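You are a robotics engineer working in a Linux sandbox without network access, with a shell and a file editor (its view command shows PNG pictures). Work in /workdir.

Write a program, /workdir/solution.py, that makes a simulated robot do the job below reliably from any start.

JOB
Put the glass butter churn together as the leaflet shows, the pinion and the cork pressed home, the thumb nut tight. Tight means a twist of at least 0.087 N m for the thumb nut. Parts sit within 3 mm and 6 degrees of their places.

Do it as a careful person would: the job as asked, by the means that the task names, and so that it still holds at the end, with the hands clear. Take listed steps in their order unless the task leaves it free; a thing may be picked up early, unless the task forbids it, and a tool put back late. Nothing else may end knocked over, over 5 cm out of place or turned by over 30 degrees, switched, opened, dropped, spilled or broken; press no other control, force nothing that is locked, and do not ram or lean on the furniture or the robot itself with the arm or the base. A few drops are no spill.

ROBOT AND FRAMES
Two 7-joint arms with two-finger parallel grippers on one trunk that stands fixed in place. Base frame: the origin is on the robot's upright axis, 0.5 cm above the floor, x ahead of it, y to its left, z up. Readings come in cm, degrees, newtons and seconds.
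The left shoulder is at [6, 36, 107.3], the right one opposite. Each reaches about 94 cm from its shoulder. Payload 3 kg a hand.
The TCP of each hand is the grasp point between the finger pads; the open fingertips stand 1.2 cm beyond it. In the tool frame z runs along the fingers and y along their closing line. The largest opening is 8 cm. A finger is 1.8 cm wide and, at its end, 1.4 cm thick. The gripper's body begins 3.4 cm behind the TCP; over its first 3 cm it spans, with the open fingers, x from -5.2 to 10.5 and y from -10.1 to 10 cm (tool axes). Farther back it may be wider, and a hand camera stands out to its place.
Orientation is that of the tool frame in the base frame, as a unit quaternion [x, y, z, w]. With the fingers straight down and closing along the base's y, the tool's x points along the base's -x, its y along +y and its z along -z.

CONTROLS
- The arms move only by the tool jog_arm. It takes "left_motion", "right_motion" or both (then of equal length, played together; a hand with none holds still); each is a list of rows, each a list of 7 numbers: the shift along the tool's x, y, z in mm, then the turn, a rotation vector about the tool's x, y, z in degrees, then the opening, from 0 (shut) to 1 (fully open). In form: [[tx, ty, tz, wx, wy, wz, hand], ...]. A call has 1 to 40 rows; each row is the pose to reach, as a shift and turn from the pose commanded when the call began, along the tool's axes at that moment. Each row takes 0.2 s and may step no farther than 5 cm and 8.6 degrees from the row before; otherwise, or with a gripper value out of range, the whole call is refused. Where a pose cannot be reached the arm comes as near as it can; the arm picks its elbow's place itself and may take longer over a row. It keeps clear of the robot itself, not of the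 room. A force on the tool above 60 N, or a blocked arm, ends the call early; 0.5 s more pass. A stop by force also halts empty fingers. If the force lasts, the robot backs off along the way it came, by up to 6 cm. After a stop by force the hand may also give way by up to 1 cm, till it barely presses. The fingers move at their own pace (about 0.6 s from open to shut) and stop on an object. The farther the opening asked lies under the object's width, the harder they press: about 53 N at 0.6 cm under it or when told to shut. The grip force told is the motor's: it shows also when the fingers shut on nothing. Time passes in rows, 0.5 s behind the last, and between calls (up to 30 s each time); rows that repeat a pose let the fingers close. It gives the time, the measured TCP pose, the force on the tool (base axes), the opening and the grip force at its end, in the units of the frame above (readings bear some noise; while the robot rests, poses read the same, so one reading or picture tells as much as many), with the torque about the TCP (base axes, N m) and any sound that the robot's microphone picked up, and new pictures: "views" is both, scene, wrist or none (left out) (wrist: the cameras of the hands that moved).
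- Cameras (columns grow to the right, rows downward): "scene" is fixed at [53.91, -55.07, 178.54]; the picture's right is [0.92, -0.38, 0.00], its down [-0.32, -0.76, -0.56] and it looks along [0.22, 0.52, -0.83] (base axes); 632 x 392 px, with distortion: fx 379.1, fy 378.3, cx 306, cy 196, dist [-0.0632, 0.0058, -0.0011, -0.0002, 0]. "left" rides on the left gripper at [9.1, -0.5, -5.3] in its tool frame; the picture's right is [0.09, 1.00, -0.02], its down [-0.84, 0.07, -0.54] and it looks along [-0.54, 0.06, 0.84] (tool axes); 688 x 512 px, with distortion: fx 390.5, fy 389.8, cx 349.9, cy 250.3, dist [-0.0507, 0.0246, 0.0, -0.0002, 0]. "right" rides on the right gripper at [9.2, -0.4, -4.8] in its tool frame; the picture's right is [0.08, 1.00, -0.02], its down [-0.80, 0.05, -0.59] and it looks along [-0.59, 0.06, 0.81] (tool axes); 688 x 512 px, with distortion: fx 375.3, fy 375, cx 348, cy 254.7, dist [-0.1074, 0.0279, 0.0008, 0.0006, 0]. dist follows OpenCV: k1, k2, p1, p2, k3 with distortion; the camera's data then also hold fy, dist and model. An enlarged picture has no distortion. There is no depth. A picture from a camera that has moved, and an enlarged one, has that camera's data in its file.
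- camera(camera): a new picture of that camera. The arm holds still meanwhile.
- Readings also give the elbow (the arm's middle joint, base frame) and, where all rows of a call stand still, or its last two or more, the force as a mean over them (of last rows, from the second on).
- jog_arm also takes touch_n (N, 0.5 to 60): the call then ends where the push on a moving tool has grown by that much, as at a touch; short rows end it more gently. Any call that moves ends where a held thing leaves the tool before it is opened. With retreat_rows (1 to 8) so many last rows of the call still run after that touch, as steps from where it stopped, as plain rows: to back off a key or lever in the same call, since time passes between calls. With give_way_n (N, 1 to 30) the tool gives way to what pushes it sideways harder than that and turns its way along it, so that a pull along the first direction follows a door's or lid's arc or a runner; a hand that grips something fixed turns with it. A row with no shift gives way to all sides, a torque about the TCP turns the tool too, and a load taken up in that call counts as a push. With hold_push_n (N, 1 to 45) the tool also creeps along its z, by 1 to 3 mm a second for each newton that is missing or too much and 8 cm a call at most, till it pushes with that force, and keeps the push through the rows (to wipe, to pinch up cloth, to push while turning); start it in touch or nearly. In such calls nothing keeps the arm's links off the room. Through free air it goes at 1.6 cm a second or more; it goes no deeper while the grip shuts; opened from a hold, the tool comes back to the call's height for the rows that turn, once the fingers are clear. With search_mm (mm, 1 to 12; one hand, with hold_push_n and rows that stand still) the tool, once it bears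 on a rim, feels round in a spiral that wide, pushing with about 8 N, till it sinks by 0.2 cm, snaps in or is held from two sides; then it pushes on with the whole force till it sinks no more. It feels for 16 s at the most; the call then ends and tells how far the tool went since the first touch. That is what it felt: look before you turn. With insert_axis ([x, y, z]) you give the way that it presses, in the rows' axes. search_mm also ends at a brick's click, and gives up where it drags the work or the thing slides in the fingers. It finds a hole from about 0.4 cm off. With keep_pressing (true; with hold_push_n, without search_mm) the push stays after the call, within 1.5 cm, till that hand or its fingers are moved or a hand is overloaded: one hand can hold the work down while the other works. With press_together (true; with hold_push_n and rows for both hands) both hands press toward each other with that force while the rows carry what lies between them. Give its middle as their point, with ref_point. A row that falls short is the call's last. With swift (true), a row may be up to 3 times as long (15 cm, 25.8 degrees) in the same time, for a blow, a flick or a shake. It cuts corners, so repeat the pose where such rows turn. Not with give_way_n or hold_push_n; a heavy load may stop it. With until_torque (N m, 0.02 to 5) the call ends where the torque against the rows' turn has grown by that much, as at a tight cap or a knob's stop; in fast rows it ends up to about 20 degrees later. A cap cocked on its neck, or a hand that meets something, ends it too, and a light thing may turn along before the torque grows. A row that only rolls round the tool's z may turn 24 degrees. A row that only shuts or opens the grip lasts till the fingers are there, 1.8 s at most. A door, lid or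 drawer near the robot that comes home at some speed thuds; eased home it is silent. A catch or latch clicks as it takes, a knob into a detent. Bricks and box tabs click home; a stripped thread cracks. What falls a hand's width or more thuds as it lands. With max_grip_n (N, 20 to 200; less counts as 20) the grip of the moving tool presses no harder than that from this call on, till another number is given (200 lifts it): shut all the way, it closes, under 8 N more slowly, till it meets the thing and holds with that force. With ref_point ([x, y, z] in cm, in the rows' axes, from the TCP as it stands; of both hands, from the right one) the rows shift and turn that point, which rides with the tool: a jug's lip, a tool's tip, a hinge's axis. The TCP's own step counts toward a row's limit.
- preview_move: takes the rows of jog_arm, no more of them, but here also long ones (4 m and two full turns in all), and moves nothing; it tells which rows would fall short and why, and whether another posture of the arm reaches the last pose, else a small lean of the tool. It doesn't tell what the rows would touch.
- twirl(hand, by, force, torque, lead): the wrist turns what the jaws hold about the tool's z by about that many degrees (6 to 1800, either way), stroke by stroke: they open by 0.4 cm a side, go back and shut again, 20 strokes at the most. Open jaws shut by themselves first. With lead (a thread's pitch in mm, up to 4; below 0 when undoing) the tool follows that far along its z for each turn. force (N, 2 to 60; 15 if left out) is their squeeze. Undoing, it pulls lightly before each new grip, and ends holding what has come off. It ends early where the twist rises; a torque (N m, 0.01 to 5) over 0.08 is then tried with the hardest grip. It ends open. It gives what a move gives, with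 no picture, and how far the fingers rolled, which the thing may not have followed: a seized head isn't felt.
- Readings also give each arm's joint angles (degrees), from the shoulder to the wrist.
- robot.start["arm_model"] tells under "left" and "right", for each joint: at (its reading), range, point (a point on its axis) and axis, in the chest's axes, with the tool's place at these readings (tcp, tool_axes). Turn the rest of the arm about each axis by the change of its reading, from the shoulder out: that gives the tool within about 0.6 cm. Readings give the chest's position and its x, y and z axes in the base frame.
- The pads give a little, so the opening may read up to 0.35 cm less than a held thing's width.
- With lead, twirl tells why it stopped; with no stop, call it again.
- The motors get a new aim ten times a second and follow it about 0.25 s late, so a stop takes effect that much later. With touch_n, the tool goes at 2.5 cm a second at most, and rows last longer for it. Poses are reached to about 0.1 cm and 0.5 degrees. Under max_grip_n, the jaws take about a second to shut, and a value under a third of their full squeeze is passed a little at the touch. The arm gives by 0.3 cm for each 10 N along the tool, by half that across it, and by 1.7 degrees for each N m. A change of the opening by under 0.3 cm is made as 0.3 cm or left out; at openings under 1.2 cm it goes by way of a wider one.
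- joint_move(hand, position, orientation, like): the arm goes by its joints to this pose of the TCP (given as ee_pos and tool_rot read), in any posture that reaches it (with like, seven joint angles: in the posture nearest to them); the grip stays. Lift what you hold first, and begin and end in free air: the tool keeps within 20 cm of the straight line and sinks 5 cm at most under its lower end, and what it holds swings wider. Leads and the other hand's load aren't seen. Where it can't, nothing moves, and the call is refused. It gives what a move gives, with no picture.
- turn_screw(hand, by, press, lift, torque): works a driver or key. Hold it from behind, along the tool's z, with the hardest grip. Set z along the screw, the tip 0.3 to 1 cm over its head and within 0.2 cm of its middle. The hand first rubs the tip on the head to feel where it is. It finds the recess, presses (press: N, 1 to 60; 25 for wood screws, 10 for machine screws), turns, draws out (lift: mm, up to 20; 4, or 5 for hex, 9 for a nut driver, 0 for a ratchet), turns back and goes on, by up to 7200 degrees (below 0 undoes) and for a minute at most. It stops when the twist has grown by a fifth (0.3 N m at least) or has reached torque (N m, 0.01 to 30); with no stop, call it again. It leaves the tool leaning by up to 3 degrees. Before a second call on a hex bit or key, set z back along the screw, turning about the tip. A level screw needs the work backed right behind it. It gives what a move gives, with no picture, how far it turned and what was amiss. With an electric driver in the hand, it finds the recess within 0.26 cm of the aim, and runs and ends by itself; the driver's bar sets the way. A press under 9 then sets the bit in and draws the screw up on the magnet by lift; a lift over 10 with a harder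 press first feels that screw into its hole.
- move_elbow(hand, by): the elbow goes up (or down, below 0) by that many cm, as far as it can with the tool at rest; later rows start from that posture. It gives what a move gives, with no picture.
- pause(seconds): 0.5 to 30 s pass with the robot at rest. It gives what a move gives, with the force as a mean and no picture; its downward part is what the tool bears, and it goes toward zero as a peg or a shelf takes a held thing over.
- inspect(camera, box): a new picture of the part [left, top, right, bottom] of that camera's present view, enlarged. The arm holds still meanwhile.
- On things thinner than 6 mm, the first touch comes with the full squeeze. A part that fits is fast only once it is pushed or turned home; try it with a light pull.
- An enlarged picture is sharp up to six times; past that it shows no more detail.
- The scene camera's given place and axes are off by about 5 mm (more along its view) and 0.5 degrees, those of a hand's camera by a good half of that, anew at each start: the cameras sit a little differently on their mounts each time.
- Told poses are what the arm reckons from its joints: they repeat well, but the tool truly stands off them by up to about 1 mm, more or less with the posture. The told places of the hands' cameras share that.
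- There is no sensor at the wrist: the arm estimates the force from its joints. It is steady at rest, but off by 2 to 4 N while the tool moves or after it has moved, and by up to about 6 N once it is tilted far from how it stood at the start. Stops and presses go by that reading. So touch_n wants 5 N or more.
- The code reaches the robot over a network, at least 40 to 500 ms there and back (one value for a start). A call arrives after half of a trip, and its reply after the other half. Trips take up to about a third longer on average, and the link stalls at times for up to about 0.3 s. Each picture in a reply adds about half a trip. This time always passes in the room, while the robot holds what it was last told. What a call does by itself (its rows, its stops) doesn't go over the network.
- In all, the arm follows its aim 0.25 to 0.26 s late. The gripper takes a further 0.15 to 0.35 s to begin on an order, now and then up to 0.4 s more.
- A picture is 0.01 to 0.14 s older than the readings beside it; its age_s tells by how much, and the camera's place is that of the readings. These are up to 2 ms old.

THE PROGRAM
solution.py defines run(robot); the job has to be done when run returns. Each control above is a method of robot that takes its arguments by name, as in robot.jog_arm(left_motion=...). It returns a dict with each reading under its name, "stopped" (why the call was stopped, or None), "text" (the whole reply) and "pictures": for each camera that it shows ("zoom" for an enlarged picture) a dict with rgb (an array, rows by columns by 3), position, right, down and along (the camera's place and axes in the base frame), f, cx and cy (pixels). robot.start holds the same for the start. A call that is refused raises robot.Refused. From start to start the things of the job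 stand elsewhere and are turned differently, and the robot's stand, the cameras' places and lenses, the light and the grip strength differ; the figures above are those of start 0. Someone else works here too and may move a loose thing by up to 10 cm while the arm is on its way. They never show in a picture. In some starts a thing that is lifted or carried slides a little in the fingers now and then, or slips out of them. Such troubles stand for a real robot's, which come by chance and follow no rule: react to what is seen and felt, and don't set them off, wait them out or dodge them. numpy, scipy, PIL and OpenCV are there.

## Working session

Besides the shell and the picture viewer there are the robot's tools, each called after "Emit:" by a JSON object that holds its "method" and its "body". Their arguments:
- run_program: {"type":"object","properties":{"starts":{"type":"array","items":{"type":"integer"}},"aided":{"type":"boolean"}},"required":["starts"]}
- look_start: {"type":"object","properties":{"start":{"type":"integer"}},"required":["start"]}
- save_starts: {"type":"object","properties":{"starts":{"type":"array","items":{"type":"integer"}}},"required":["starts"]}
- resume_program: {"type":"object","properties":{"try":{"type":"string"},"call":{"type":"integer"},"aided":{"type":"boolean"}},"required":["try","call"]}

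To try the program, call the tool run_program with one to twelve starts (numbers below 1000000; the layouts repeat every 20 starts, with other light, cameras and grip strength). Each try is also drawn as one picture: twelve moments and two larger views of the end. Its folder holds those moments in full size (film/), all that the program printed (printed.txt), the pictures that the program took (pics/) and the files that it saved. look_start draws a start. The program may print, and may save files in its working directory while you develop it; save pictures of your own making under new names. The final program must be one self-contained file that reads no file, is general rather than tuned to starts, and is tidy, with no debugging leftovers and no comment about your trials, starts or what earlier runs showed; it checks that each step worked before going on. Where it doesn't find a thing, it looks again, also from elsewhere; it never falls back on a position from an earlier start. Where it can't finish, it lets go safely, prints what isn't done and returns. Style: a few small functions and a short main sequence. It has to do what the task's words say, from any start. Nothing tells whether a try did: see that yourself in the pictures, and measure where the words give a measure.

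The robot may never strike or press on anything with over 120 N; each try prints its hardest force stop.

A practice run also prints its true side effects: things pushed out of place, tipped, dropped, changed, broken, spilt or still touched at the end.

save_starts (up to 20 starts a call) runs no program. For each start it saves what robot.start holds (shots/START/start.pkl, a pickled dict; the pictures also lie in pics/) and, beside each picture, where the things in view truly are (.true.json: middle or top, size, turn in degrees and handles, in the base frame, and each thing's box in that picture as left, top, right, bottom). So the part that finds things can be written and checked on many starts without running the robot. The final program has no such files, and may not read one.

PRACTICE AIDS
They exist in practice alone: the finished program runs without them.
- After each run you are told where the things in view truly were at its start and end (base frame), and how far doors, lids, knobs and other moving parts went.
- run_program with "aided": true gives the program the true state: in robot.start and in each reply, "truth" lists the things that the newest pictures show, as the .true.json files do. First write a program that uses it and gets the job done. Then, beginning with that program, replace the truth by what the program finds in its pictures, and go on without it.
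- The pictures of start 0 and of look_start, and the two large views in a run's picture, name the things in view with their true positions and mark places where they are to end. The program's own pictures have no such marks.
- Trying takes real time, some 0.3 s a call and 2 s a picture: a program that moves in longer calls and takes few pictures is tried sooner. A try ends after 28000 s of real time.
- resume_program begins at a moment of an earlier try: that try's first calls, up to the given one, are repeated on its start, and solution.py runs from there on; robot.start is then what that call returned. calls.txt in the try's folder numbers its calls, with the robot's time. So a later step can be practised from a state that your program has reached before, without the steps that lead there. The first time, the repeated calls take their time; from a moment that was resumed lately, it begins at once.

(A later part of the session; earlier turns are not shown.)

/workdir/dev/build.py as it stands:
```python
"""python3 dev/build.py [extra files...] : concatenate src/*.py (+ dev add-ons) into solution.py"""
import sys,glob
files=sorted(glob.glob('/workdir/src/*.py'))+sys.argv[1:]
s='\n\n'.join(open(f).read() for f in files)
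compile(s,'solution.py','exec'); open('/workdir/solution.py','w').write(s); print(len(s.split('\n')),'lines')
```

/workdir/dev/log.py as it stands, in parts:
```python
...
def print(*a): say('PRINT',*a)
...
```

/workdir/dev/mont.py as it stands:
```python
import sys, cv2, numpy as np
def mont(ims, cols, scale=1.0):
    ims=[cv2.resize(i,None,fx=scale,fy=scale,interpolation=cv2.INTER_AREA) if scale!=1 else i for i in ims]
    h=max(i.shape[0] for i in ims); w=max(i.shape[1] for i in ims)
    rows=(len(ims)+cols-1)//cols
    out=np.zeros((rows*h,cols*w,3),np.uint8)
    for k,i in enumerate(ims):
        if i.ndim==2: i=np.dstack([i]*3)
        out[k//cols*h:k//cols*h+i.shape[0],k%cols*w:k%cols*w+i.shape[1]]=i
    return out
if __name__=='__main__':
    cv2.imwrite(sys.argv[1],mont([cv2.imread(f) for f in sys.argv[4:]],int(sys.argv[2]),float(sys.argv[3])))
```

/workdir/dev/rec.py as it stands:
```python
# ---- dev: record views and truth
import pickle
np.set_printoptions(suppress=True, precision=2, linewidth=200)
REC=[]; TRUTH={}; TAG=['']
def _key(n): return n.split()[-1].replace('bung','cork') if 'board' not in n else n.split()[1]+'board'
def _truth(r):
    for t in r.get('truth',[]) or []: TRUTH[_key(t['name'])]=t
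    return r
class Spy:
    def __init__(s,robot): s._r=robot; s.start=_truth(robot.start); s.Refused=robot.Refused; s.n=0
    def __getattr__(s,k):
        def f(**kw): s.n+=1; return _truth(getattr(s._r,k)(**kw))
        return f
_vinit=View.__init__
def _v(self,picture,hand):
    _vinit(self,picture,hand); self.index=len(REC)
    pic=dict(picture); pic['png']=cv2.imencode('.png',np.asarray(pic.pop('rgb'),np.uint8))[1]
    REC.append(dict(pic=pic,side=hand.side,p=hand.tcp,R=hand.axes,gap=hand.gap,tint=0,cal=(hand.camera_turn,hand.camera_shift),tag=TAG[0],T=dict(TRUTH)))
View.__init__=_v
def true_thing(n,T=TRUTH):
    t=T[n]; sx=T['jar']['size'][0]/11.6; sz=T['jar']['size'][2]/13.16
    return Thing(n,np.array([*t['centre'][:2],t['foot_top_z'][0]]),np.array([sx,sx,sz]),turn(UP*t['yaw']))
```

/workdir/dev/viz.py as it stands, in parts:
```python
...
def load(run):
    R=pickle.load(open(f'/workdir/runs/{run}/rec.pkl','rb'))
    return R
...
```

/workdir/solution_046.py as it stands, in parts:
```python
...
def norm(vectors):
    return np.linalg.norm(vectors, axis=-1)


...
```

```bash
cd /workdir && ls runs/046_start136/film; python3 - <<'E'
from PIL import Image
R='runs/046_start136/pics/'
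ims=[Image.open(R+n+'.png').convert('RGB').resize((516,384)) for n in ('086_zoom','088_zoom','095_zoom','111_zoom','116_left','117_zoom')]
W=Image.new('RGB',(516*3,384*2))
for i,m in enumerate(ims): W.paste(m,(516*(i%3),384*(i//3)))
W.save('/tmp/a.png')
import json
for n in ('086_zoom','088_zoom','095_zoom','111_zoom'): print(n,json.load(open(R+n+'.json')))
E
cat dev/log.py; cat dev/resume.py
```

```text
00_0s.png
01_22s.png
02_40s.png
03_57s.png
04_78s.png
05_98s.png
06_124s.png
07_147s.png
08_173s.png
09_204s.png
10_239s.png
11_276s.png
086_zoom {'position': [61.12, 7.43, 107.83], 'right': [-0.1186, 0.9916, -0.0514], 'down': [0.8187, 0.1269, 0.56], 'along': [0.5618, 0.0243, -0.8269], 'f': 404.2, 'cx': 347.3, 'cy': 259.5, 'age_s': 0.021}
088_zoom {'position': [57.07, 7.15, 105.92], 'right': [-0.1191, 0.9916, -0.0514], 'down': [0.8187, 0.1274, 0.5599], 'along': [0.5617, 0.0246, -0.8269], 'f': 485.7, 'cx': 293.3, 'cy': 196.1, 'age_s': 0.042}
095_zoom {'position': [57.01, 7.12, 106.37], 'right': [-0.1181, 0.9918, -0.0481], 'down': [0.8191, 0.1247, 0.5599], 'along': [0.5613, 0.0267, -0.8272], 'f': 517.4, 'cx': 322.8, 'cy': 177.5, 'age_s': 0.03}
111_zoom {'position': [66.45, 8.77, 112.35], 'right': [-0.3664, -0.9303, -0.021], 'down': [-0.9303, 0.3667, -0.0139], 'along': [0.0206, 0.0145, -0.9997], 'f': 511.5, 'cx': 327.0, 'cy': 215.3, 'age_s': 0.037}
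# ---- dev: logging
import time as _time
FITS=[]; DEPTH=[0]; CLOCK=[0,None]
LOG=open('log.txt','w'); _print=print
def say(*a): _print(f'{CLOCK[0]:4.0f} #{CLOCK[1].n}'+' '*DEPTH[0],*a,file=LOG,flush=True)
def print(*a): say('PRINT',*a)
def _fmt(x):
    if isinstance(x,Thing):
        s=f'{x.name}{x.foot} y{x.yaw:.0f} t{x.tilt:.1f}'
        if x.name in TRUTH and 'jar' in TRUTH and x.tilt>45: s+=f' ERR{x.world(UP*(8.2 if x.name=="paddle" else 1.115))-TRUTH[x.name]["centre"]} t{TRUTH[x.name]["tilt"]}'
        elif x.name in TRUTH and 'jar' in TRUTH: t=true_thing(x.name); s+=f' ERR{x.foot-t.foot} y{wrap(x.yaw-t.yaw):.0f} t{TRUTH[x.name]["tilt"]}'
        return s
    if isinstance(x,(float,np.floating)): return f'{x:.2f}'
    if isinstance(x,(tuple,list)): return ' '.join(_fmt(y) for y in x)
    if isinstance(x,View): return f'v{x.index}'
    if isinstance(x,(Bench,Hand)) or x is None or isinstance(x,np.ndarray) and x.size>3: return ''
    return str(x)
def _trace(owner,name,enter=False,extra=None):
    f=owner[name] if isinstance(owner,dict) else getattr(owner,name)
    def g(*a,**k):
        if enter: say('>',name,_fmt(a)); DEPTH[0]+=1
        try: r=f(*a,**k)
        finally: DEPTH[0]-=enter
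        if not enter: say(name,_fmt(r),extra(*a,**k) if extra else '')
        return r
    owner.__setitem__(name,g) if isinstance(owner,dict) else setattr(owner,name,g)
_fit=fit
def fit(views,guess,spread,others=(),reach=8):
    t=_fit(views,guess,spread,others,reach); q=t.share; FITS.append(([v.index for v in views],dict(vars(t)),q,[dict(vars(o)) for o in others],dict(vars(guess)))); return t
def _best(): return f'q{max(f[2] for f in FITS if f[0]==FITS[-1][0]):.2f} v{FITS[-1][0]}'
_jog=Hand.jog
def _j(self,rows,**k):
    r=_jog(self,rows,**k); CLOCK[0]=self.reply['time']; heard=[l for l in self.reply['text'].split('\n') if l.startswith('heard')]+[l[-70:] for l in self.reply['text'].split('\n') if 'out of reach' in l]
    if r or heard or k.get('hold_push_n',0)>14: say('  jog',k.keys()-{'insert_axis'},str(r).replace('the force on the tool changed by as much as was asked','touch').replace('stopped in ','').split(';')[0][:110],*heard,self.tcp,'f',self.reply[self.side+'_wrist_force'],'gap',self.gap)
    return r
Hand.jog=_j
G=globals()
for n in ('install','turn_round','pick','thread_on','screw_nut','recover','put_down','lay_ready'):
    if n in G: _trace(G,n,True)
for n in ('plan','fallen_grip','lower','rough_lid','press_home','behold_churn'): _trace(G,n)
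_trace(G,'is_seated',extra=lambda b,p:f'SEAT {p.name} {p.foot-seat_of(b,p.name).foot} {p.tilt:.1f}' if norm(p.foot-seat_of(b,p.name).foot)<3 else '')
_trace(G,'churn_swing',extra=lambda b,h:f"screwed {b.screwed:.0f} tw {h.reply[h.side+'_wrist_torque'][2] if h.side+'_wrist_torque' in h.reply else ''} gap {h.gap}")
_trace(Hand,'rest_at',extra=lambda h,p:f"{h.tcp} {h.reply[h.side+'_joint angles']} {h.reply['stopped']}")
_ti=Trouble.__init__
def _t(s,m,missing=None): _ti(s,m,missing); say('PRINT trouble:',m[:90])
Trouble.__init__=_t
_recognise=recognise; RECOG=[]
def recognise(view,guess,slack,spread,others=()):
    r=_recognise(view,guess,slack,spread,others); RECOG.append((view.index,dict(vars(guess)),slack,spread,[dict(vars(o)) for o in others],dict(vars(r)),r.share)); return r
_trace(G,'find_entry',extra=lambda b,h,n,*a:(_best(),true_thing(STEPS[n].base).world([STEPS[n].seat[0],0,STEPS[n].entry]) if TRUTH else ''))
_trace(G,'check_hold',extra=lambda h,*a:f'{_fmt(h.held)} {_best()} gap {h.gap} in hand {h.hold.foot}')
_trace(Bench,'glance',extra=lambda b,h,g,*a:f'({g[0].name} {_best()[:5]})'+(f' true {TRUTH[g[0].name]["centre"]} t{TRUTH[g[0].name]["tilt"]}' if float(_best()[1:5])<.6 and g[0].name in TRUTH else '')); _trace(Bench,'examine'); _trace(Bench,'examine_fallen',extra=lambda *a:_best()); _trace(Bench,'scan',True)
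_trace(Bench,'take_measure',extra=lambda b,p:f'{b.counter:.2f} {b.scale*100}'+(f' true {true_thing("jar").foot[2]} {true_thing("jar").scale*100}' if 'jar' in TRUTH else ''))
_settle=Hand.settle
def _s(h,w):
    n=CLOCK[1].n; _settle(h,w)
    if w<.1: say('settle',w,CLOCK[1].n-n)
Hand.settle=_s
_trace(Hand,'calibrate',extra=lambda h:(h.camera_shift,_best()))
def _pack(o):
    if isinstance(o,(Bench,Hand,Thing,View)): return ('@',type(o).__name__,{k:_pack(v) for k,v in vars(o).items() if k not in('robot','reply','rgb','smooth','origin')})
    if isinstance(o,dict): return {k:_pack(v) for k,v in o.items()}
    if isinstance(o,np.ndarray): return ('@','arr',o.tolist())
    return o.item() if isinstance(o,np.generic) else o
def _unpack(o):
    if isinstance(o,tuple) and o[:1]==('@',):
        if o[1]=='arr': return np.array(o[2])
        x=object.__new__(G[o[1]]); vars(x).update(_unpack(o[2])); return x
    return {k:_unpack(v) for k,v in o.items()} if isinstance(o,dict) else o
_perform=perform
def perform(bench,name):
    open('states.txt','a').write(repr((name,CLOCK[1].n,_pack(bench),TRUTH))+'\n'); return _perform(bench,name)
STATE=None
def _resume(robot):
    name,robot.n,b,T=STATE; TRUTH.update(T); bench=_unpack(b)
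    for h in bench.hands.values(): h.robot=robot; h.reply=robot.start
    bench.working=bench.hands[bench.working.side]
    for n in ORDER[ORDER.index(name):][:STEPCOUNT]: perform(bench,n)
    bench.park(bench.working)
def _final():
    j=true_thing('jar'); l=true_thing('lid'); o=[]
    for n,s in STEPS.items():
        b=j if s.base=='jar' else l; t=true_thing(n); d=t.foot-b.world([s.seat[0],0,NUT_HOME if n=='nut' else s.seat[1]])
        o.append(f"{n[:3]} {norm(d[:2]):.1f}/{d[2]:+.1f}/{TRUTH[n]['tilt']}")
    say('FINAL',*o)
_run=run
def run(robot):
    CLOCK[1]=robot=Spy(robot); t0=_time.process_time()
    try: (_resume if STATE else _run)(robot)
    except Exception as e:
        import traceback; say('CRASH',repr(e),[f.name for f in traceback.extract_tb(e.__traceback__) if f.name!='g']); _print('CRASH',repr(e))
    finally:
        if TRUTH: robot.camera(camera='scene'); _final()
        say('END cpu',round(_time.process_time()-t0),'pics',len(REC)); pickle.dump(REC,open('rec.pkl','wb')); pickle.dump(FITS,open('fits.pkl','wb')); pickle.dump(RECOG,open('recog.pkl','wb'))
"""resume.py RUN STEP [count]: builds solution.py to go on from the start of STEP of that run; prints the call number"""
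import sys,subprocess
st=[l for l in open(f'/workdir/runs/{sys.argv[1]}/states.txt') if l.startswith(f"('{sys.argv[2]}'")][0]
open('/tmp/state.py','w').write(f'STATE={st}STEPCOUNT={(sys.argv[3:] or [99])[0]}\n')
subprocess.run('python3 dev/build.py dev/rec.py dev/log.py /tmp/state.py'.split()+sys.argv[4:]); print('call',eval(st)[1])
```

View /tmp/a.png

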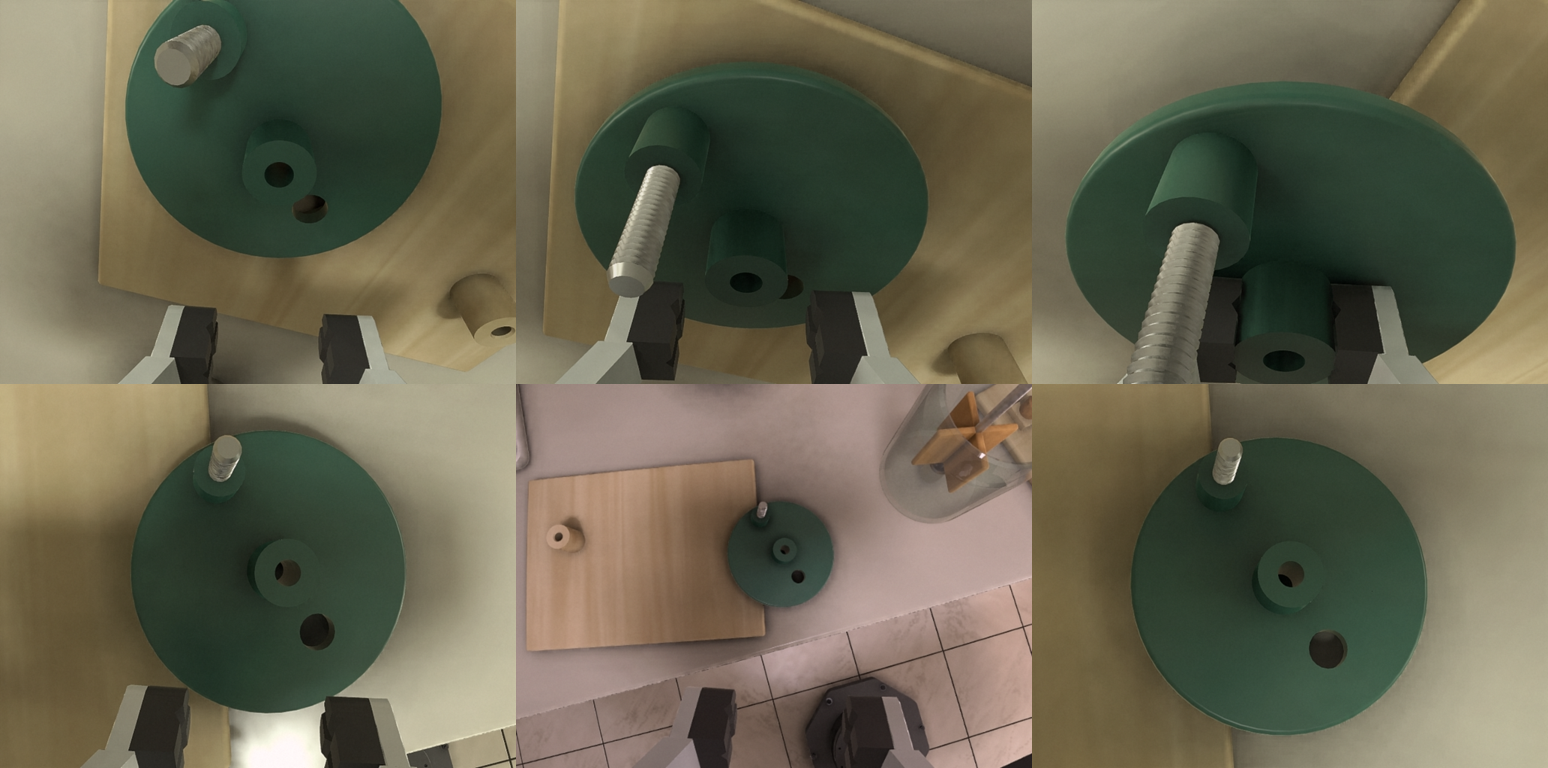

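```bash
cd /workdir && cat dev/rec.py && cat dev/lib.py && python3 - <<'E'
import json
for n in ('086_zoom','088_zoom','095_zoom'): print(json.load(open(f'runs/046_start136/pics/{n}.json')))
E
cat runs/046_start136/printed.txt; head -3 runs/046_start136/calls.txt
```

```text
# ---- dev: record views and truth
import pickle
np.set_printoptions(suppress=True, precision=2, linewidth=200)
REC=[]; TRUTH={}; TAG=['']
def _key(n): return n.split()[-1].replace('bung','cork') if 'board' not in n else n.split()[1]+'board'
def _truth(r):
    for t in r.get('truth',[]) or []: TRUTH[_key(t['name'])]=t
    return r
class Spy:
    def __init__(s,robot): s._r=robot; s.start=_truth(robot.start); s.Refused=robot.Refused; s.n=0
    def __getattr__(s,k):
        def f(**kw): s.n+=1; return _truth(getattr(s._r,k)(**kw))
        return f
_vinit=View.__init__
def _v(self,picture,hand):
    _vinit(self,picture,hand); self.index=len(REC)
    pic=dict(picture); pic['png']=cv2.imencode('.png',np.asarray(pic.pop('rgb'),np.uint8))[1]
    REC.append(dict(pic=pic,side=hand.side,p=hand.tcp,R=hand.axes,gap=hand.gap,tint=0,cal=(hand.camera_turn,hand.camera_shift),tag=TAG[0],T=dict(TRUTH)))
View.__init__=_v
def true_thing(n,T=TRUTH):
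    t=T[n]; sx=T['jar']['size'][0]/11.6; sz=T['jar']['size'][2]/13.16
    return Thing(n,np.array([*t['centre'][:2],t['foot_top_z'][0]]),np.array([sx,sx,sz]),turn(UP*t['yaw']))
import glob,sys,pickle,json,time
sys.path.insert(0,'/workdir/dev')
from mont import mont
for _f in sorted(glob.glob('/workdir/src/*.py')): exec(compile(open(_f).read(),_f,'exec'))
np.set_printoptions(suppress=True, precision=2, linewidth=200)
exec(open('/workdir/dev/viz.py').read())
Thing.__iter__=lambda s:iter((s,s.share)); Thing.__getitem__=lambda s,i:(s,s.share)[i]
{'position': [61.12, 7.43, 107.83], 'right': [-0.1186, 0.9916, -0.0514], 'down': [0.8187, 0.1269, 0.56], 'along': [0.5618, 0.0243, -0.8269], 'f': 404.2, 'cx': 347.3, 'cy': 259.5, 'age_s': 0.021}
{'position': [57.07, 7.15, 105.92], 'right': [-0.1191, 0.9916, -0.0514], 'down': [0.8187, 0.1274, 0.5599], 'along': [0.5617, 0.0246, -0.8269], 'f': 485.7, 'cx': 293.3, 'cy': 196.1, 'age_s': 0.042}
{'position': [57.01, 7.12, 106.37], 'right': [-0.1181, 0.9918, -0.0481], 'down': [0.8191, 0.1247, 0.5599], 'along': [0.5613, 0.0267, -0.8272], 'f': 517.4, 'cx': 322.8, 'cy': 177.5, 'age_s': 0.03}
Stopped, because could not find the lid. Not done: lid, pinion, wheel, washer, nut, screw, cork.
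1 0.2 s camera
2 0.5 s camera
3 1.8 s jog_arm
```

```bash
cd /workdir && cat > solution.py <<'E'
def show(tag, r):
    print(tag, r["time"], r.get("left_ee_pos"), r.get("left_wrist_force"), r.get("left_finger_gap"),
          [(t["name"], t["centre"], t.get("yaw"), t.get("tilt")) for t in r.get("truth") or [] if "lid" in t["name"]])
def run(robot):
    show("start", robot.start)
    for i in range(5):
        r = robot.camera(camera="left"); r.setdefault("time", 0)
        show("look", r)
        robot.pause(seconds=0.5)
E
```

```text
(no output)
```

Emit:
{"method": "resume_program", "body": {"try": "046_start136", "call": 75, "aided": true}}

```text
start 136: the program ran to its end; ended at 113 s after 10 calls; force stops 0; side effects: the hand isn't clear of churn lid; picture: runs/047_start136/film.png
truly, at the start (base frame, cm): butter churn jar middle [67.9, -10.9, 101.8], turned -161.0 degrees; churn paddle middle [73.4, 20.7, 104.7], turned -81.0 degrees; churn lid middle [65.8, 8.5, 99.0], turned -146.0 degrees; crank wheel middle [68.8, -34.2, 100.4], turned 158.0 degrees; steel washer middle [73.1, -42.5, 97.1], turned 8.0 degrees; cork bung middle [70.3, -24.2, 97.3], turned 8.0 degrees; brass pinion middle [62.1, -25.7, 96.8], turned 168.0 degrees; thumb nut middle [64.0, -45.5, 96.8], turned 84.0 degrees; churn lid board middle [70.0, 13.9, 96.6], turned -101.0 degrees
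truly, at the end (base frame, cm): butter churn jar middle [67.8, -10.9, 101.8], turned -161.0 degrees; churn paddle middle [67.8, -10.8, 104.7], turned -106.0 degrees; churn lid middle [65.8, 8.5, 99.0], turned -146.0 degrees; crank wheel middle [68.8, -34.2, 100.4], turned 158.0 degrees; steel washer middle [73.1, -42.5, 97.1], turned 8.0 degrees; cork bung middle [70.3, -24.2, 97.3], turned 8.0 degrees; brass pinion middle [62.1, -25.7, 96.8], turned 168.0 degrees; thumb nut middle [64.0, -45.5, 96.8], turned 84.0 degrees; churn lid board middle [70.0, 13.9, 96.6], turned -102.0 degrees; breakfast bowl middle [92.2, 4.5, 98.7], turned -7.0 degrees; churn gear board middle [67.0, -34.6, 95.9], turned -82.0 degrees; lettuce heart middle [94.7, 35.9, 97.5], turned -7.0 degrees; apple ring middle [85.0, -29.4, 95.1], turned -7.0 degrees; apple ring middle [84.6, -37.2, 95.2], turned -7.0 degrees; salad tray middle [95.4, 41.0, 95.7], turned -97.0 degrees; apple ring middle [84.3, -45.1, 95.1], turned -7.0 degrees
truly, parts that move: linen unit top drawer slides from 0 (shut) to 627 (open) mm: 0 at the start, 0 to 0 on the way, 0 at the end; kitchen scale tare button slides from 0 (shut) to 2 (open) mm: -0 at the start, -0 to -0 on the way, -0 at the end; larder cupboard drawer slides from 0 (shut) to 627 (open) mm: 0 at the start, 0 to 0 on the way, 0 at the end
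start 105.2 [65.89, 8.43, 98.84] [1.0, -0.2, 1.4] 3.38 [('churn lid', [65.8, 8.5, 99.0], -146.0, 0), ('churn lid board', [70.0, 13.9, 96.6], -102.0, 0)]
look 0 None None None [('churn lid', [65.8, 8.5, 99.0], -146.0, 0), ('churn lid board', [70.0, 13.9, 96.6], -102.0, 0)]
look 0 None None None [('churn lid', [65.8, 8.5, 99.0], -146.0, 0), ('churn lid board', [70.0, 13.9, 96.6], -102.0, 0)]
look 0 None None None [('churn lid', [65.8, 8.5, 99.0], -146.0, 0), ('churn lid board', [70.0, 13.9, 96.6], -102.0, 0)]
look 0 None None None [('churn lid', [65.8, 8.5, 99.0], -146.0, 0), ('churn lid board', [70.0, 13.9, 96.6], -102.0, 0)]
look 0 None None None [('churn lid', [65.8, 8.5, 99.0], -146.0, 0), ('churn lid board', [70.0, 13.9, 96.6], -102.0, 0)]
```

Emit:
{"method": "resume_program", "body": {"try": "046_start136", "call": 78, "aided": true}}

```text
start 136: the program ran to its end; ended at 117 s after 10 calls; force stops 0; side effects: churn lid is still touched; churn board a was pushed out of place; picture: runs/048_start136/film.png
truly, at the start (base frame, cm): butter churn jar middle [67.9, -10.9, 101.8], turned -161.0 degrees; churn paddle middle [73.4, 20.7, 104.7], turned -81.0 degrees; churn lid middle [65.8, 8.5, 99.0], turned -146.0 degrees; crank wheel middle [68.8, -34.2, 100.4], turned 158.0 degrees; steel washer middle [73.1, -42.5, 97.1], turned 8.0 degrees; cork bung middle [70.3, -24.2, 97.3], turned 8.0 degrees; brass pinion middle [62.1, -25.7, 96.8], turned 168.0 degrees; thumb nut middle [64.0, -45.5, 96.8], turned 84.0 degrees; churn lid board middle [70.0, 13.9, 96.6], turned -101.0 degrees
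truly, at the end (base frame, cm): butter churn jar middle [67.8, -10.9, 101.8], turned -161.0 degrees; churn paddle middle [67.8, -10.8, 104.7], turned -106.0 degrees; churn lid middle [65.7, 8.5, 101.5], turned -152.0 degrees; crank wheel middle [68.8, -34.2, 100.4], turned 158.0 degrees; steel washer middle [73.1, -42.5, 97.1], turned 8.0 degrees; cork bung middle [70.3, -24.2, 97.3], turned 8.0 degrees; brass pinion middle [62.1, -25.7, 96.8], turned 168.0 degrees; thumb nut middle [64.0, -45.5, 96.8], turned 84.0 degrees; churn lid board middle [71.5, 22.2, 96.6], turned -108.0 degrees; breakfast bowl middle [92.2, 4.5, 98.7], turned -7.0 degrees; churn gear board middle [67.0, -34.6, 95.9], turned -82.0 degrees; lettuce heart middle [94.7, 35.9, 97.5], turned -7.0 degrees; apple ring middle [85.0, -29.4, 95.1], turned -7.0 degrees; apple ring middle [84.6, -37.2, 95.2], turned -7.0 degrees; salad tray middle [95.4, 41.0, 95.7], turned -97.0 degrees; apple ring middle [84.3, -45.1, 95.1], turned -7.0 degrees
start 109.2 [65.77, 8.48, 101.36] [0.6, -0.2, -1.8] 2.14 [('churn lid', [65.7, 8.5, 101.5], -152.0, 0), ('churn lid board', [71.5, 22.2, 96.6], -108.0, 0)]
look 0 None None None [('churn lid', [65.7, 8.5, 101.5], -152.0, 0), ('churn lid board', [71.5, 22.2, 96.6], -108.0, 0)]
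look 0 None None None [('churn lid', [65.7, 8.5, 101.5], -152.0, 0), ('churn lid board', [71.5, 22.2, 96.6], -108.0, 0)]
look 0 None None None [('churn lid', [65.7, 8.5, 101.5], -152.0, 0), ('churn lid board', [71.5, 22.2, 96.6], -108.0, 0)]
look 0 None None None [('churn lid', [65.7, 8.5, 101.5], -152.0, 0), ('churn lid board', [71.5, 22.2, 96.6], -108.0, 0)]
look 0 None None None [('churn lid', [65.7, 8.5, 101.5], -152.0, 0), ('churn lid board', [71.5, 22.2, 96.6], -108.0, 0)]
```

```bash
cd /workdir && cat > solution.py <<'E'
def show(tag, r):
    print(tag, r.get("time"), r.get("left_ee_pos"), r.get("left_wrist_force"), r.get("left_finger_gap"),
          [(t["name"][6:], t["centre"], t.get("yaw"), t.get("tilt")) for t in r.get("truth") or [] if "lid" in t["name"]],
          [l for l in r["text"].splitlines() if l.startswith("heard")])
def run(robot):
    show("start", robot.start)
    for i in range(2):
        show("look", robot.camera(camera="left")); robot.pause(seconds=1.0)
    for i in range(7):
        show("lift", robot.jog_arm(left_motion=[[0, 0, -4, 0, 0, 0, 0]], views="wrist"))
E
```

```text
(no output)
```

Emit:
{"method": "resume_program", "body": {"try": "046_start136", "call": 77, "aided": true}}

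```text
start 136: the program ran to its end; ended at 119 s after 11 calls; force stops 0; side effects: churn lid is still touched; churn board a was pushed out of place; picture: runs/049_start136/film.png
truly, at the start (base frame, cm): butter churn jar middle [67.9, -10.9, 101.8], turned -161.0 degrees; churn paddle middle [73.4, 20.7, 104.7], turned -81.0 degrees; churn lid middle [65.8, 8.5, 99.0], turned -146.0 degrees; crank wheel middle [68.8, -34.2, 100.4], turned 158.0 degrees; steel washer middle [73.1, -42.5, 97.1], turned 8.0 degrees; cork bung middle [70.3, -24.2, 97.3], turned 8.0 degrees; brass pinion middle [62.1, -25.7, 96.8], turned 168.0 degrees; thumb nut middle [64.0, -45.5, 96.8], turned 84.0 degrees; churn lid board middle [70.0, 13.9, 96.6], turned -101.0 degrees
truly, at the end (base frame, cm): butter churn jar middle [67.8, -10.9, 101.8], turned -161.0 degrees; churn paddle middle [67.8, -10.8, 104.7], turned -106.0 degrees; churn lid middle [65.7, 8.5, 101.8], turned -152.0 degrees; crank wheel middle [68.8, -34.2, 100.4], turned 158.0 degrees; steel washer middle [73.1, -42.5, 97.1], turned 8.0 degrees; cork bung middle [70.3, -24.2, 97.3], turned 8.0 degrees; brass pinion middle [62.1, -25.7, 96.8], turned 168.0 degrees; thumb nut middle [64.0, -45.5, 96.8], turned 84.0 degrees; churn lid board middle [71.5, 22.2, 96.6], turned -108.0 degrees; breakfast bowl middle [92.2, 4.5, 98.7], turned -7.0 degrees; churn gear board middle [67.0, -34.6, 95.9], turned -82.0 degrees; lettuce heart middle [94.7, 35.9, 97.5], turned -7.0 degrees; apple ring middle [85.0, -29.4, 95.1], turned -7.0 degrees; apple ring middle [84.6, -37.2, 95.2], turned -7.0 degrees; salad tray middle [95.4, 41.0, 95.7], turned -97.0 degrees; apple ring middle [84.3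, -45.1, 95.1], turned -7.0 degrees
start 107.6 [65.75, 8.44, 98.8] [0.2, 0.3, 0.9] 2.14 [('lid', [65.6, 8.4, 99.0], -152.0, 0), ('lid board', [71.5, 22.2, 96.6], -108.0, 0)] []
look None None None None [('lid', [65.6, 8.4, 99.0], -152.0, 0), ('lid board', [71.5, 22.2, 96.6], -108.0, 0)] []
look None None None None [('lid', [65.7, 8.4, 99.0], -152.0, 0), ('lid board', [71.5, 22.2, 96.6], -108.0, 0)] []
lift 112.8 [65.76, 8.46, 99.18] [-0.5, -0.3, -1.1] 2.14 [('lid', [65.6, 8.4, 99.3], -152.0, 0), ('lid board', [71.5, 22.2, 96.6], -108.0, 0)] []
lift 113.8 [65.75, 8.48, 99.72] [-0.4, -0.6, -1.8] 2.14 [('lid', [65.6, 8.4, 99.9], -152.0, 0), ('lid board', [71.5, 22.2, 96.6], -108.0, 0)] []
lift 114.9 [65.76, 8.48, 100.04] [0.2, -0.1, -2.0] 2.14 [('lid', [65.7, 8.4, 100.2], -152.0, 0), ('lid board', [71.5, 22.2, 96.6], -108.0, 0)] []
lift 116.0 [65.77, 8.49, 100.47] [0.2, -0.4, -2.6] 2.14 [('lid', [65.7, 8.4, 100.6], -152.0, 0), ('lid board', [71.5, 22.2, 96.6], -108.0, 0)] []
lift 117.0 [65.74, 8.49, 100.86] [0.2, 0.0, -2.8] 2.14 [('lid', [65.7, 8.4, 101.0], -152.0, 0), ('lid board', [71.5, 22.2, 96.6], -108.0, 0)] []
lift 118.1 [65.78, 8.47, 101.24] [0.0, -0.9, -2.7] 2.14 [('lid', [65.7, 8.5, 101.4], -152.0, 0), ('lid board', [71.5, 22.2, 96.6], -108.0, 0)] []
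lift 119.2 [65.78, 8.5, 101.63] [0.3, -0.4, -3.1] 2.14 [('lid', [65.7, 8.5, 101.8], -152.0, 0), ('lid board', [71.5, 22.2, 96.6], -108.0, 0)] []
```

```bash
cd /workdir && cat > solution.py <<'E'
def show(tag, r):
    print(tag, r.get("time"), r.get("left_ee_pos"), r.get("left_wrist_force"), r.get("left_finger_gap"),
          [(t["name"][6:], t["centre"], t.get("yaw"), t.get("tilt")) for t in r.get("truth") or [] if "lid" in t["name"]],
          [l for l in r["text"].splitlines() if l.startswith("heard")])
def run(robot):
    show("start", robot.start)
    robot.pause(seconds=3.0)
    show("look", robot.camera(camera="left"))
    show("grip", robot.jog_arm(left_motion=[[0, 0, 0, 0, 0, 0, 0]] * 2, max_grip_n=60, views="wrist"))
    robot.pause(seconds=2.0)
    show("look", robot.camera(camera="left"))
E
```

```text
(no output)
```

Emit:
{"method": "resume_program", "body": {"try": "046_start136", "call": 76, "aided": true}}

```text
start 136: the program ran to its end; ended at 115 s after 5 calls; force stops 0; side effects: churn lid is still touched; picture: runs/050_start136/film.png
truly, at the start (base frame, cm): butter churn jar middle [67.9, -10.9, 101.8], turned -161.0 degrees; churn paddle middle [73.4, 20.7, 104.7], turned -81.0 degrees; churn lid middle [65.8, 8.5, 99.0], turned -146.0 degrees; crank wheel middle [68.8, -34.2, 100.4], turned 158.0 degrees; steel washer middle [73.1, -42.5, 97.1], turned 8.0 degrees; cork bung middle [70.3, -24.2, 97.3], turned 8.0 degrees; brass pinion middle [62.1, -25.7, 96.8], turned 168.0 degrees; thumb nut middle [64.0, -45.5, 96.8], turned 84.0 degrees; churn lid board middle [70.0, 13.9, 96.6], turned -101.0 degrees
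truly, at the end (base frame, cm): butter churn jar middle [67.8, -10.9, 101.8], turned -161.0 degrees; churn paddle middle [67.8, -10.8, 104.7], turned -106.0 degrees; churn lid middle [65.8, 8.5, 99.0], turned -146.0 degrees; crank wheel middle [68.8, -34.2, 100.4], turned 158.0 degrees; steel washer middle [73.1, -42.5, 97.1], turned 8.0 degrees; cork bung middle [70.3, -24.2, 97.3], turned 8.0 degrees; brass pinion middle [62.1, -25.7, 96.8], turned 168.0 degrees; thumb nut middle [64.0, -45.5, 96.8], turned 84.0 degrees; churn lid board middle [70.0, 13.9, 96.6], turned -102.0 degrees; breakfast bowl middle [92.2, 4.5, 98.7], turned -7.0 degrees; churn gear board middle [67.0, -34.6, 95.9], turned -82.0 degrees; lettuce heart middle [94.7, 35.9, 97.5], turned -7.0 degrees; apple ring middle [85.0, -29.4, 95.1], turned -7.0 degrees; apple ring middle [84.6, -37.2, 95.2], turned -7.0 degrees; salad tray middle [95.4, 41.0, 95.7], turned -97.0 degrees; apple ring middle [84.3, -45.1, 95.1], turned -7.0 degrees
start 106.1 [65.8, 8.5, 98.85] [0.8, -0.1, 1.6] 3.38 [('lid', [65.8, 8.5, 99.0], -146.0, 0), ('lid board', [70.0, 13.9, 96.6], -102.0, 0)] []
look None None None None [('lid', [65.8, 8.5, 99.0], -146.0, 0), ('lid board', [70.0, 13.9, 96.6], -102.0, 0)] []
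grip 111.8 [65.8, 8.5, 98.85] [0.5, 0.3, 1.5] 2.22 [('lid', [65.8, 8.5, 99.0], -146.0, 0), ('lid board', [70.0, 13.9, 96.6], -102.0, 0)] []
look None None None None [('lid', [65.8, 8.5, 99.0], -146.0, 0), ('lid board', [70.0, 13.9, 96.6], -102.0, 0)] []
```

```bash
cd /workdir && cp solution_046.py solution.py
cat > dev/boards.py <<'E'
import glob,pickle,numpy as np,sys
from multiprocessing import Pool
def f(p):
    try: R=pickle.load(open(p,'rb'))
    except Exception: return p,0,[]
    out=[]; n=0
    for b in ('lidboard','gearboard'):
        last=None
        for i,r in enumerate(R):
            t=r['T'].get(b)
            if not t: continue
            n=1
            c=np.array(t['centre'])
            if last is not None and np.linalg.norm(c-last[0])>0.9: out.append((b,i,(c-last[0])[:2].round(1).tolist(),t['yaw']-last[1],r['side'],np.round(r['p'],0).tolist(),round(float(np.degrees(np.arcsin(r['R'][2,0])))),r['gap']))
            last=c,t['yaw']
    return p,n,out
if __name__=='__main__':
    ps=[p for p in sorted(glob.glob('runs/*/rec.pkl')) if p[5:8]>='026']
    res=Pool(4).map(f,ps)
    print(sum(r[1] for r in res),'runs')
    for p,n,o in res:
        for x in o: print(p[5:-8],*x)
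E
nproc; time python3 dev/boards.py
```

```text
2
98 runs
038_start87 gearboard 157 [5.3, 1.1] -13.0 right [62.0, -16.0, 112.0] 40 3.1
038_start87 gearboard 158 [0.6, 0.5] -1.0 right [62.0, -16.0, 112.0] 40 3.1
043_start93 lidboard 4 [0.3, 1.7] 0.0 left [80.0, 26.0, 102.0] 41 0.69
044_start111 lidboard 66 [0.5, -1.0] -1.0 left [58.0, 62.0, 111.0] 35 2.58
real	0m6.095s
user	0m1.403s
sys	0m4.677s
```

```bash
cd /workdir && grep -n "cork" runs/038_start87/log.txt | cut -c1-210 | sed -n 1,16p; cat > solution.py <<'E'
import numpy as np
def show(tag, r):
    print(tag, r.get("left_ee_pos"), r.get("left_wrist_force"), r.get("left_finger_gap"),
          [(t["centre"][:2], t.get("yaw")) for t in r.get("truth") or [] if "lid" in t["name"]])
def run(robot):
    rng = np.random.default_rng(0); off = np.zeros(6)
    for i in range(14):
        show("grip", robot.jog_arm(left_motion=[[0, 0, 0, 0, 0, 0, 0]] * 2, max_grip_n=60, views="wrist"))
        robot.jog_arm(left_motion=[[0, 0, 0, 0, 0, 0, 3.4 / 8]] * 2)
        new = rng.normal(size=6) * [.5, .5, .3, 0, 0, 2]
        robot.jog_arm(left_motion=[[*map(float, new - off), 3.4 / 8]]); off = new
E
```

```text
61: 117 #94  > scan   pinion wheel washer nut cork
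66: 120 #101   glance cork[ 72.24 -13.11  88.41] y-0 t0.0 ERR[-0.16 -0.11  0.41] y-36 t0 v37 (cork q0.96)
385: 784 #578 > install  cork
390: 788 #580  > pick   cork 19.06 35
391: 798 #583   glance cork[ 72.41 -12.94  88.19] y-0 t0.1 ERR[0.01 0.06 0.19] y-36 t0 v154 (cork q0.91)
392: 800 #585   glance cork[ 72.41 -12.94  88.21] y-0 t0.3 ERR[0.01 0.06 0.21] y-36 t0 v155 (cork q0.88)
393: 800 #585   examine cork[ 72.41 -12.94  88.18] y-0 t0.1 ERR[0.01 0.06 0.18] y-36 t0 
395: 806 #591   check_hold  cork[ 72.39 -12.89  90.61] y-0 t0.4 ERR[-0.01  0.11  0.21] y-36 t0 q0.87 v[156] gap 1.92 in hand [-1.34 -0.05  2.  ]
396: 806 #591  > thread_on   cork -18.12
400: 811 #594  > scan   cork
401: 814 #598   glance  v158 (cork q0.38) true [80.1, -14.7, 88.4] t6
402: 814 #599   glance  v159 (cork q0.31) true [80.0, -14.9, 88.4] t5
403: 814 #600   glance cork[ 79.66 -14.76  87.84] y0 t0.0 ERR[-0.34  0.14  0.74] y24 t6 v160 (cork q0.80)
404: 814 #600 > install  cork
408: 814 #600  > pick   cork 16.09 35
409: 820 #604   glance cork[ 79.71 -15.02  87.12] y0 t4.5 ERR[0.11 0.08 0.42] y51 t6 v161 (cork q0.94)
```

Emit:
{"method": "resume_program", "body": {"try": "046_start136", "call": 76, "aided": true}}

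```text
start 136: the program ran to its end; ended at 166 s after 42 calls; force stops 0; side effects: churn lid is still touched; churn board a was pushed out of place; picture: runs/051_start136/film.png
truly, at the start (base frame, cm): butter churn jar middle [67.9, -10.9, 101.8], turned -161.0 degrees; churn paddle middle [73.4, 20.7, 104.7], turned -81.0 degrees; churn lid middle [65.8, 8.5, 99.0], turned -146.0 degrees; crank wheel middle [68.8, -34.2, 100.4], turned 158.0 degrees; steel washer middle [73.1, -42.5, 97.1], turned 8.0 degrees; cork bung middle [70.3, -24.2, 97.3], turned 8.0 degrees; brass pinion middle [62.1, -25.7, 96.8], turned 168.0 degrees; thumb nut middle [64.0, -45.5, 96.8], turned 84.0 degrees; churn lid board middle [70.0, 13.9, 96.6], turned -101.0 degrees
truly, at the end (base frame, cm): butter churn jar middle [67.8, -10.9, 101.8], turned -161.0 degrees; churn paddle middle [67.8, -10.8, 104.7], turned -106.0 degrees; churn lid middle [62.7, 7.7, 98.5], turned -156.0 degrees; crank wheel middle [68.8, -34.2, 100.4], turned 158.0 degrees; steel washer middle [73.1, -42.5, 97.1], turned 8.0 degrees; cork bung middle [70.3, -24.2, 97.3], turned 8.0 degrees; brass pinion middle [62.1, -25.7, 96.8], turned 168.0 degrees; thumb nut middle [64.0, -45.5, 96.8], turned 84.0 degrees; churn lid board middle [71.6, 22.6, 96.6], turned -108.0 degrees; breakfast bowl middle [92.2, 4.5, 98.7], turned -7.0 degrees; churn gear board middle [67.0, -34.6, 95.9], turned -82.0 degrees; lettuce heart middle [94.7, 35.9, 97.5], turned -7.0 degrees; apple ring middle [85.0, -29.4, 95.1], turned -7.0 degrees; apple ring middle [84.6, -37.2, 95.2], turned -7.0 degrees; salad tray middle [95.4, 41.0, 95.7], turned -97.0 degrees; apple ring middle [84.3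, -45.1, 95.1], turned -7.0 degrees
grip [65.72, 8.45, 98.82] [0.1, 0.4, 0.9] 2.14 [([65.6, 8.4], -152.0), ([71.5, 22.2], -108.0)]
grip [65.79, 8.47, 99.18] [-0.1, 0.2, 6.6] 2.16 [([65.6, 8.4], -154.0), ([71.5, 22.2], -108.0)]
grip [65.69, 8.59, 99.15] [0.6, 0.5, 6.6] 2.14 [([65.3, 8.5], -153.0), ([71.5, 22.3], -108.0)]
grip [65.87, 8.51, 99.2] [-0.9, 0.2, 5.8] 2.12 [([65.0, 8.4], -153.0), ([71.5, 22.3], -108.0)]
grip [65.73, 8.54, 99.18] [-0.7, 0.0, 8.0] 2.12 [([64.7, 8.4], -154.0), ([71.5, 22.3], -108.0)]
grip [65.67, 8.49, 98.85] [0.5, 1.7, 1.7] 0.0 [([62.7, 7.6], -157.0), ([71.5, 22.3], -108.0)]
grip [65.8, 8.51, 98.92] [-0.3, 1.9, 1.5] 0.0 [([62.8, 7.9], -156.0), ([71.6, 22.6], -108.0)]
grip [65.8, 8.5, 98.9] [0.0, 1.5, 1.3] 0.0 [([62.7, 7.7], -156.0), ([71.6, 22.6], -108.0)]
grip [65.69, 8.52, 98.91] [0.7, 1.4, 0.7] 0.0 [([62.7, 7.7], -156.0), ([71.6, 22.6], -108.0)]
grip [65.69, 8.52, 98.91] [0.4, 0.7, 0.4] 0.0 [([62.7, 7.7], -156.0), ([71.6, 22.6], -108.0)]
grip [65.8, 8.52, 98.92] [0.2, 0.1, 0.8] 0.0 [([62.7, 7.7], -156.0), ([71.6, 22.6], -108.0)]
grip [65.76, 8.46, 98.89] [1.1, -0.6, 0.3] 0.0 [([62.6, 7.5], -158.0), ([71.6, 22.6], -108.0)]
grip [65.67, 8.53, 98.89] [0.3, -0.3, 0.1] 0.0 [([62.7, 7.6], -158.0), ([71.6, 22.6], -108.0)]
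grip [65.67, 8.45, 98.82] [0.0, -0.7, 0.4] 0.0 [([62.6, 7.2], -159.0), ([71.6, 22.6], -108.0)]
```

```bash
cd /workdir && cat > /tmp/head.py <<'E'
import numpy as np
def show(tag, r):
    print(tag, r.get("time"), r.get("left_ee_pos"), r.get("left_wrist_force"), r.get("left_finger_gap"),
          [(t["centre"], t.get("yaw")) for t in r.get("truth") or [] if "lid" in t["name"]])
E
cat /tmp/head.py - > solution.py <<'E'
def run(robot):
    show("narrow", robot.jog_arm(left_motion=[[0, 0, 0, 0, 0, 0, 2.8 / 8]] * 2, max_grip_n=60))
    show("up", robot.jog_arm(left_motion=[[0, 0, -8 * i, 0, 0, 0, 2.8 / 8] for i in (1, 2, 3, 4)], views="wrist"))
E
```

```text
(no output)
```

Emit:
{"method": "resume_program", "body": {"try": "046_start136", "call": 76, "aided": true}}

```text
start 136: the program ran to its end; ended at 109 s after 2 calls; force stops 0; side effects: none; picture: runs/052_start136/film.png
truly, at the start (base frame, cm): butter churn jar middle [67.9, -10.9, 101.8], turned -161.0 degrees; churn paddle middle [73.4, 20.7, 104.7], turned -81.0 degrees; churn lid middle [65.8, 8.5, 99.0], turned -146.0 degrees; crank wheel middle [68.8, -34.2, 100.4], turned 158.0 degrees; steel washer middle [73.1, -42.5, 97.1], turned 8.0 degrees; cork bung middle [70.3, -24.2, 97.3], turned 8.0 degrees; brass pinion middle [62.1, -25.7, 96.8], turned 168.0 degrees; thumb nut middle [64.0, -45.5, 96.8], turned 84.0 degrees; churn lid board middle [70.0, 13.9, 96.6], turned -101.0 degrees
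truly, at the end (base frame, cm): butter churn jar middle [67.8, -10.9, 101.8], turned -161.0 degrees; churn paddle middle [67.8, -10.8, 104.7], turned -106.0 degrees; churn lid middle [65.8, 8.5, 99.0], turned -146.0 degrees; crank wheel middle [68.8, -34.2, 100.4], turned 158.0 degrees; steel washer middle [73.1, -42.5, 97.1], turned 8.0 degrees; cork bung middle [70.3, -24.2, 97.3], turned 8.0 degrees; brass pinion middle [62.1, -25.7, 96.8], turned 168.0 degrees; thumb nut middle [64.0, -45.5, 96.8], turned 84.0 degrees; churn lid board middle [70.0, 13.9, 96.6], turned -102.0 degrees; breakfast bowl middle [92.2, 4.5, 98.7], turned -7.0 degrees; churn gear board middle [67.0, -34.6, 95.9], turned -82.0 degrees; lettuce heart middle [94.7, 35.9, 97.5], turned -7.0 degrees; apple ring middle [85.0, -29.4, 95.1], turned -7.0 degrees; apple ring middle [84.6, -37.2, 95.2], turned -7.0 degrees; salad tray middle [95.4, 41.0, 95.7], turned -97.0 degrees; apple ring middle [84.3, -45.1, 95.1], turned -7.0 degrees
narrow 107.6 [65.8, 8.49, 98.85] [0.7, -0.2, 1.7] 2.78 [([65.8, 8.5, 99.0], -146.0), ([70.0, 13.9, 96.6], -102.0)]
up 109.2 [65.75, 8.5, 102.07] [0.5, -0.2, 0.1] 2.78 [([65.8, 8.5, 99.0], -146.0), ([70.0, 13.9, 96.6], -102.0)]
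```

```bash
cd /workdir && cat /tmp/head.py - > solution.py <<'E'
def run(robot):
    show("g20", robot.jog_arm(left_motion=[[0, 0, 0, 0, 0, 0, 0]] * 2, max_grip_n=20))
    show("g60", robot.jog_arm(left_motion=[[0, 0, 0, 0, 0, 0, 0]] * 2, max_grip_n=60, views="wrist"))
E
```

```text
(no output)
```

Emit:
{"method": "resume_program", "body": {"try": "046_start136", "call": 76, "aided": true}}

```text
start 136: the program ran to its end; ended at 111 s after 2 calls; force stops 0; side effects: churn lid is still touched; picture: runs/053_start136/film.png
truly, at the start (base frame, cm): butter churn jar middle [67.9, -10.9, 101.8], turned -161.0 degrees; churn paddle middle [73.4, 20.7, 104.7], turned -81.0 degrees; churn lid middle [65.8, 8.5, 99.0], turned -146.0 degrees; crank wheel middle [68.8, -34.2, 100.4], turned 158.0 degrees; steel washer middle [73.1, -42.5, 97.1], turned 8.0 degrees; cork bung middle [70.3, -24.2, 97.3], turned 8.0 degrees; brass pinion middle [62.1, -25.7, 96.8], turned 168.0 degrees; thumb nut middle [64.0, -45.5, 96.8], turned 84.0 degrees; churn lid board middle [70.0, 13.9, 96.6], turned -101.0 degrees
truly, at the end (base frame, cm): butter churn jar middle [67.8, -10.9, 101.8], turned -161.0 degrees; churn paddle middle [67.8, -10.8, 104.7], turned -106.0 degrees; churn lid middle [65.6, 8.5, 99.0], turned -152.0 degrees; crank wheel middle [68.8, -34.2, 100.4], turned 158.0 degrees; steel washer middle [73.1, -42.5, 97.1], turned 8.0 degrees; cork bung middle [70.3, -24.2, 97.3], turned 8.0 degrees; brass pinion middle [62.1, -25.7, 96.8], turned 168.0 degrees; thumb nut middle [64.0, -45.5, 96.8], turned 84.0 degrees; churn lid board middle [71.3, 21.1, 96.6], turned -108.0 degrees; breakfast bowl middle [92.2, 4.5,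 98.7], turned -7.0 degrees; churn gear board middle [67.0, -34.6, 95.9], turned -82.0 degrees; lettuce heart middle [94.7, 35.9, 97.5], turned -7.0 degrees; apple ring middle [85.0, -29.4, 95.1], turned -7.0 degrees; apple ring middle [84.6, -37.2, 95.2], turned -7.0 degrees; salad tray middle [95.4, 41.0, 95.7], turned -97.0 degrees; apple ring middle [84.3, -45.1, 95.1], turned -7.0 degrees
g20 108.8 [65.79, 8.51, 98.81] [0.4, -0.3, 0.9] 2.22 [([65.6, 8.5, 99.0], -147.0), ([71.3, 21.1, 96.6], -108.0)]
g60 110.4 [65.79, 8.53, 98.79] [0.8, -0.6, 0.9] 2.16 [([65.6, 8.5, 99.0], -152.0), ([71.3, 21.1, 96.6], -108.0)]
```

```bash
cd /workdir && cat /tmp/head.py - > solution.py <<'E'
def run(robot):
    show("g", robot.jog_arm(left_motion=[[0, 0, 0, 0, 0, 0, 2.55 / 8]], max_grip_n=60))
    show("g", robot.jog_arm(left_motion=[[0, 0, 0, 0, 0, 0, 2.25 / 8]], max_grip_n=60))
    for i in range(3): show("l", robot.camera(camera="left"))
    show("g", robot.jog_arm(left_motion=[[0, 0, -0.3, 0, 0, 0.3, 0]], max_grip_n=60))
    for i in range(8): show("l", robot.camera(camera="left"))
    print([t for t in robot.start["truth"] if "lid" in t["name"]])
E
```

```text
(no output)
```

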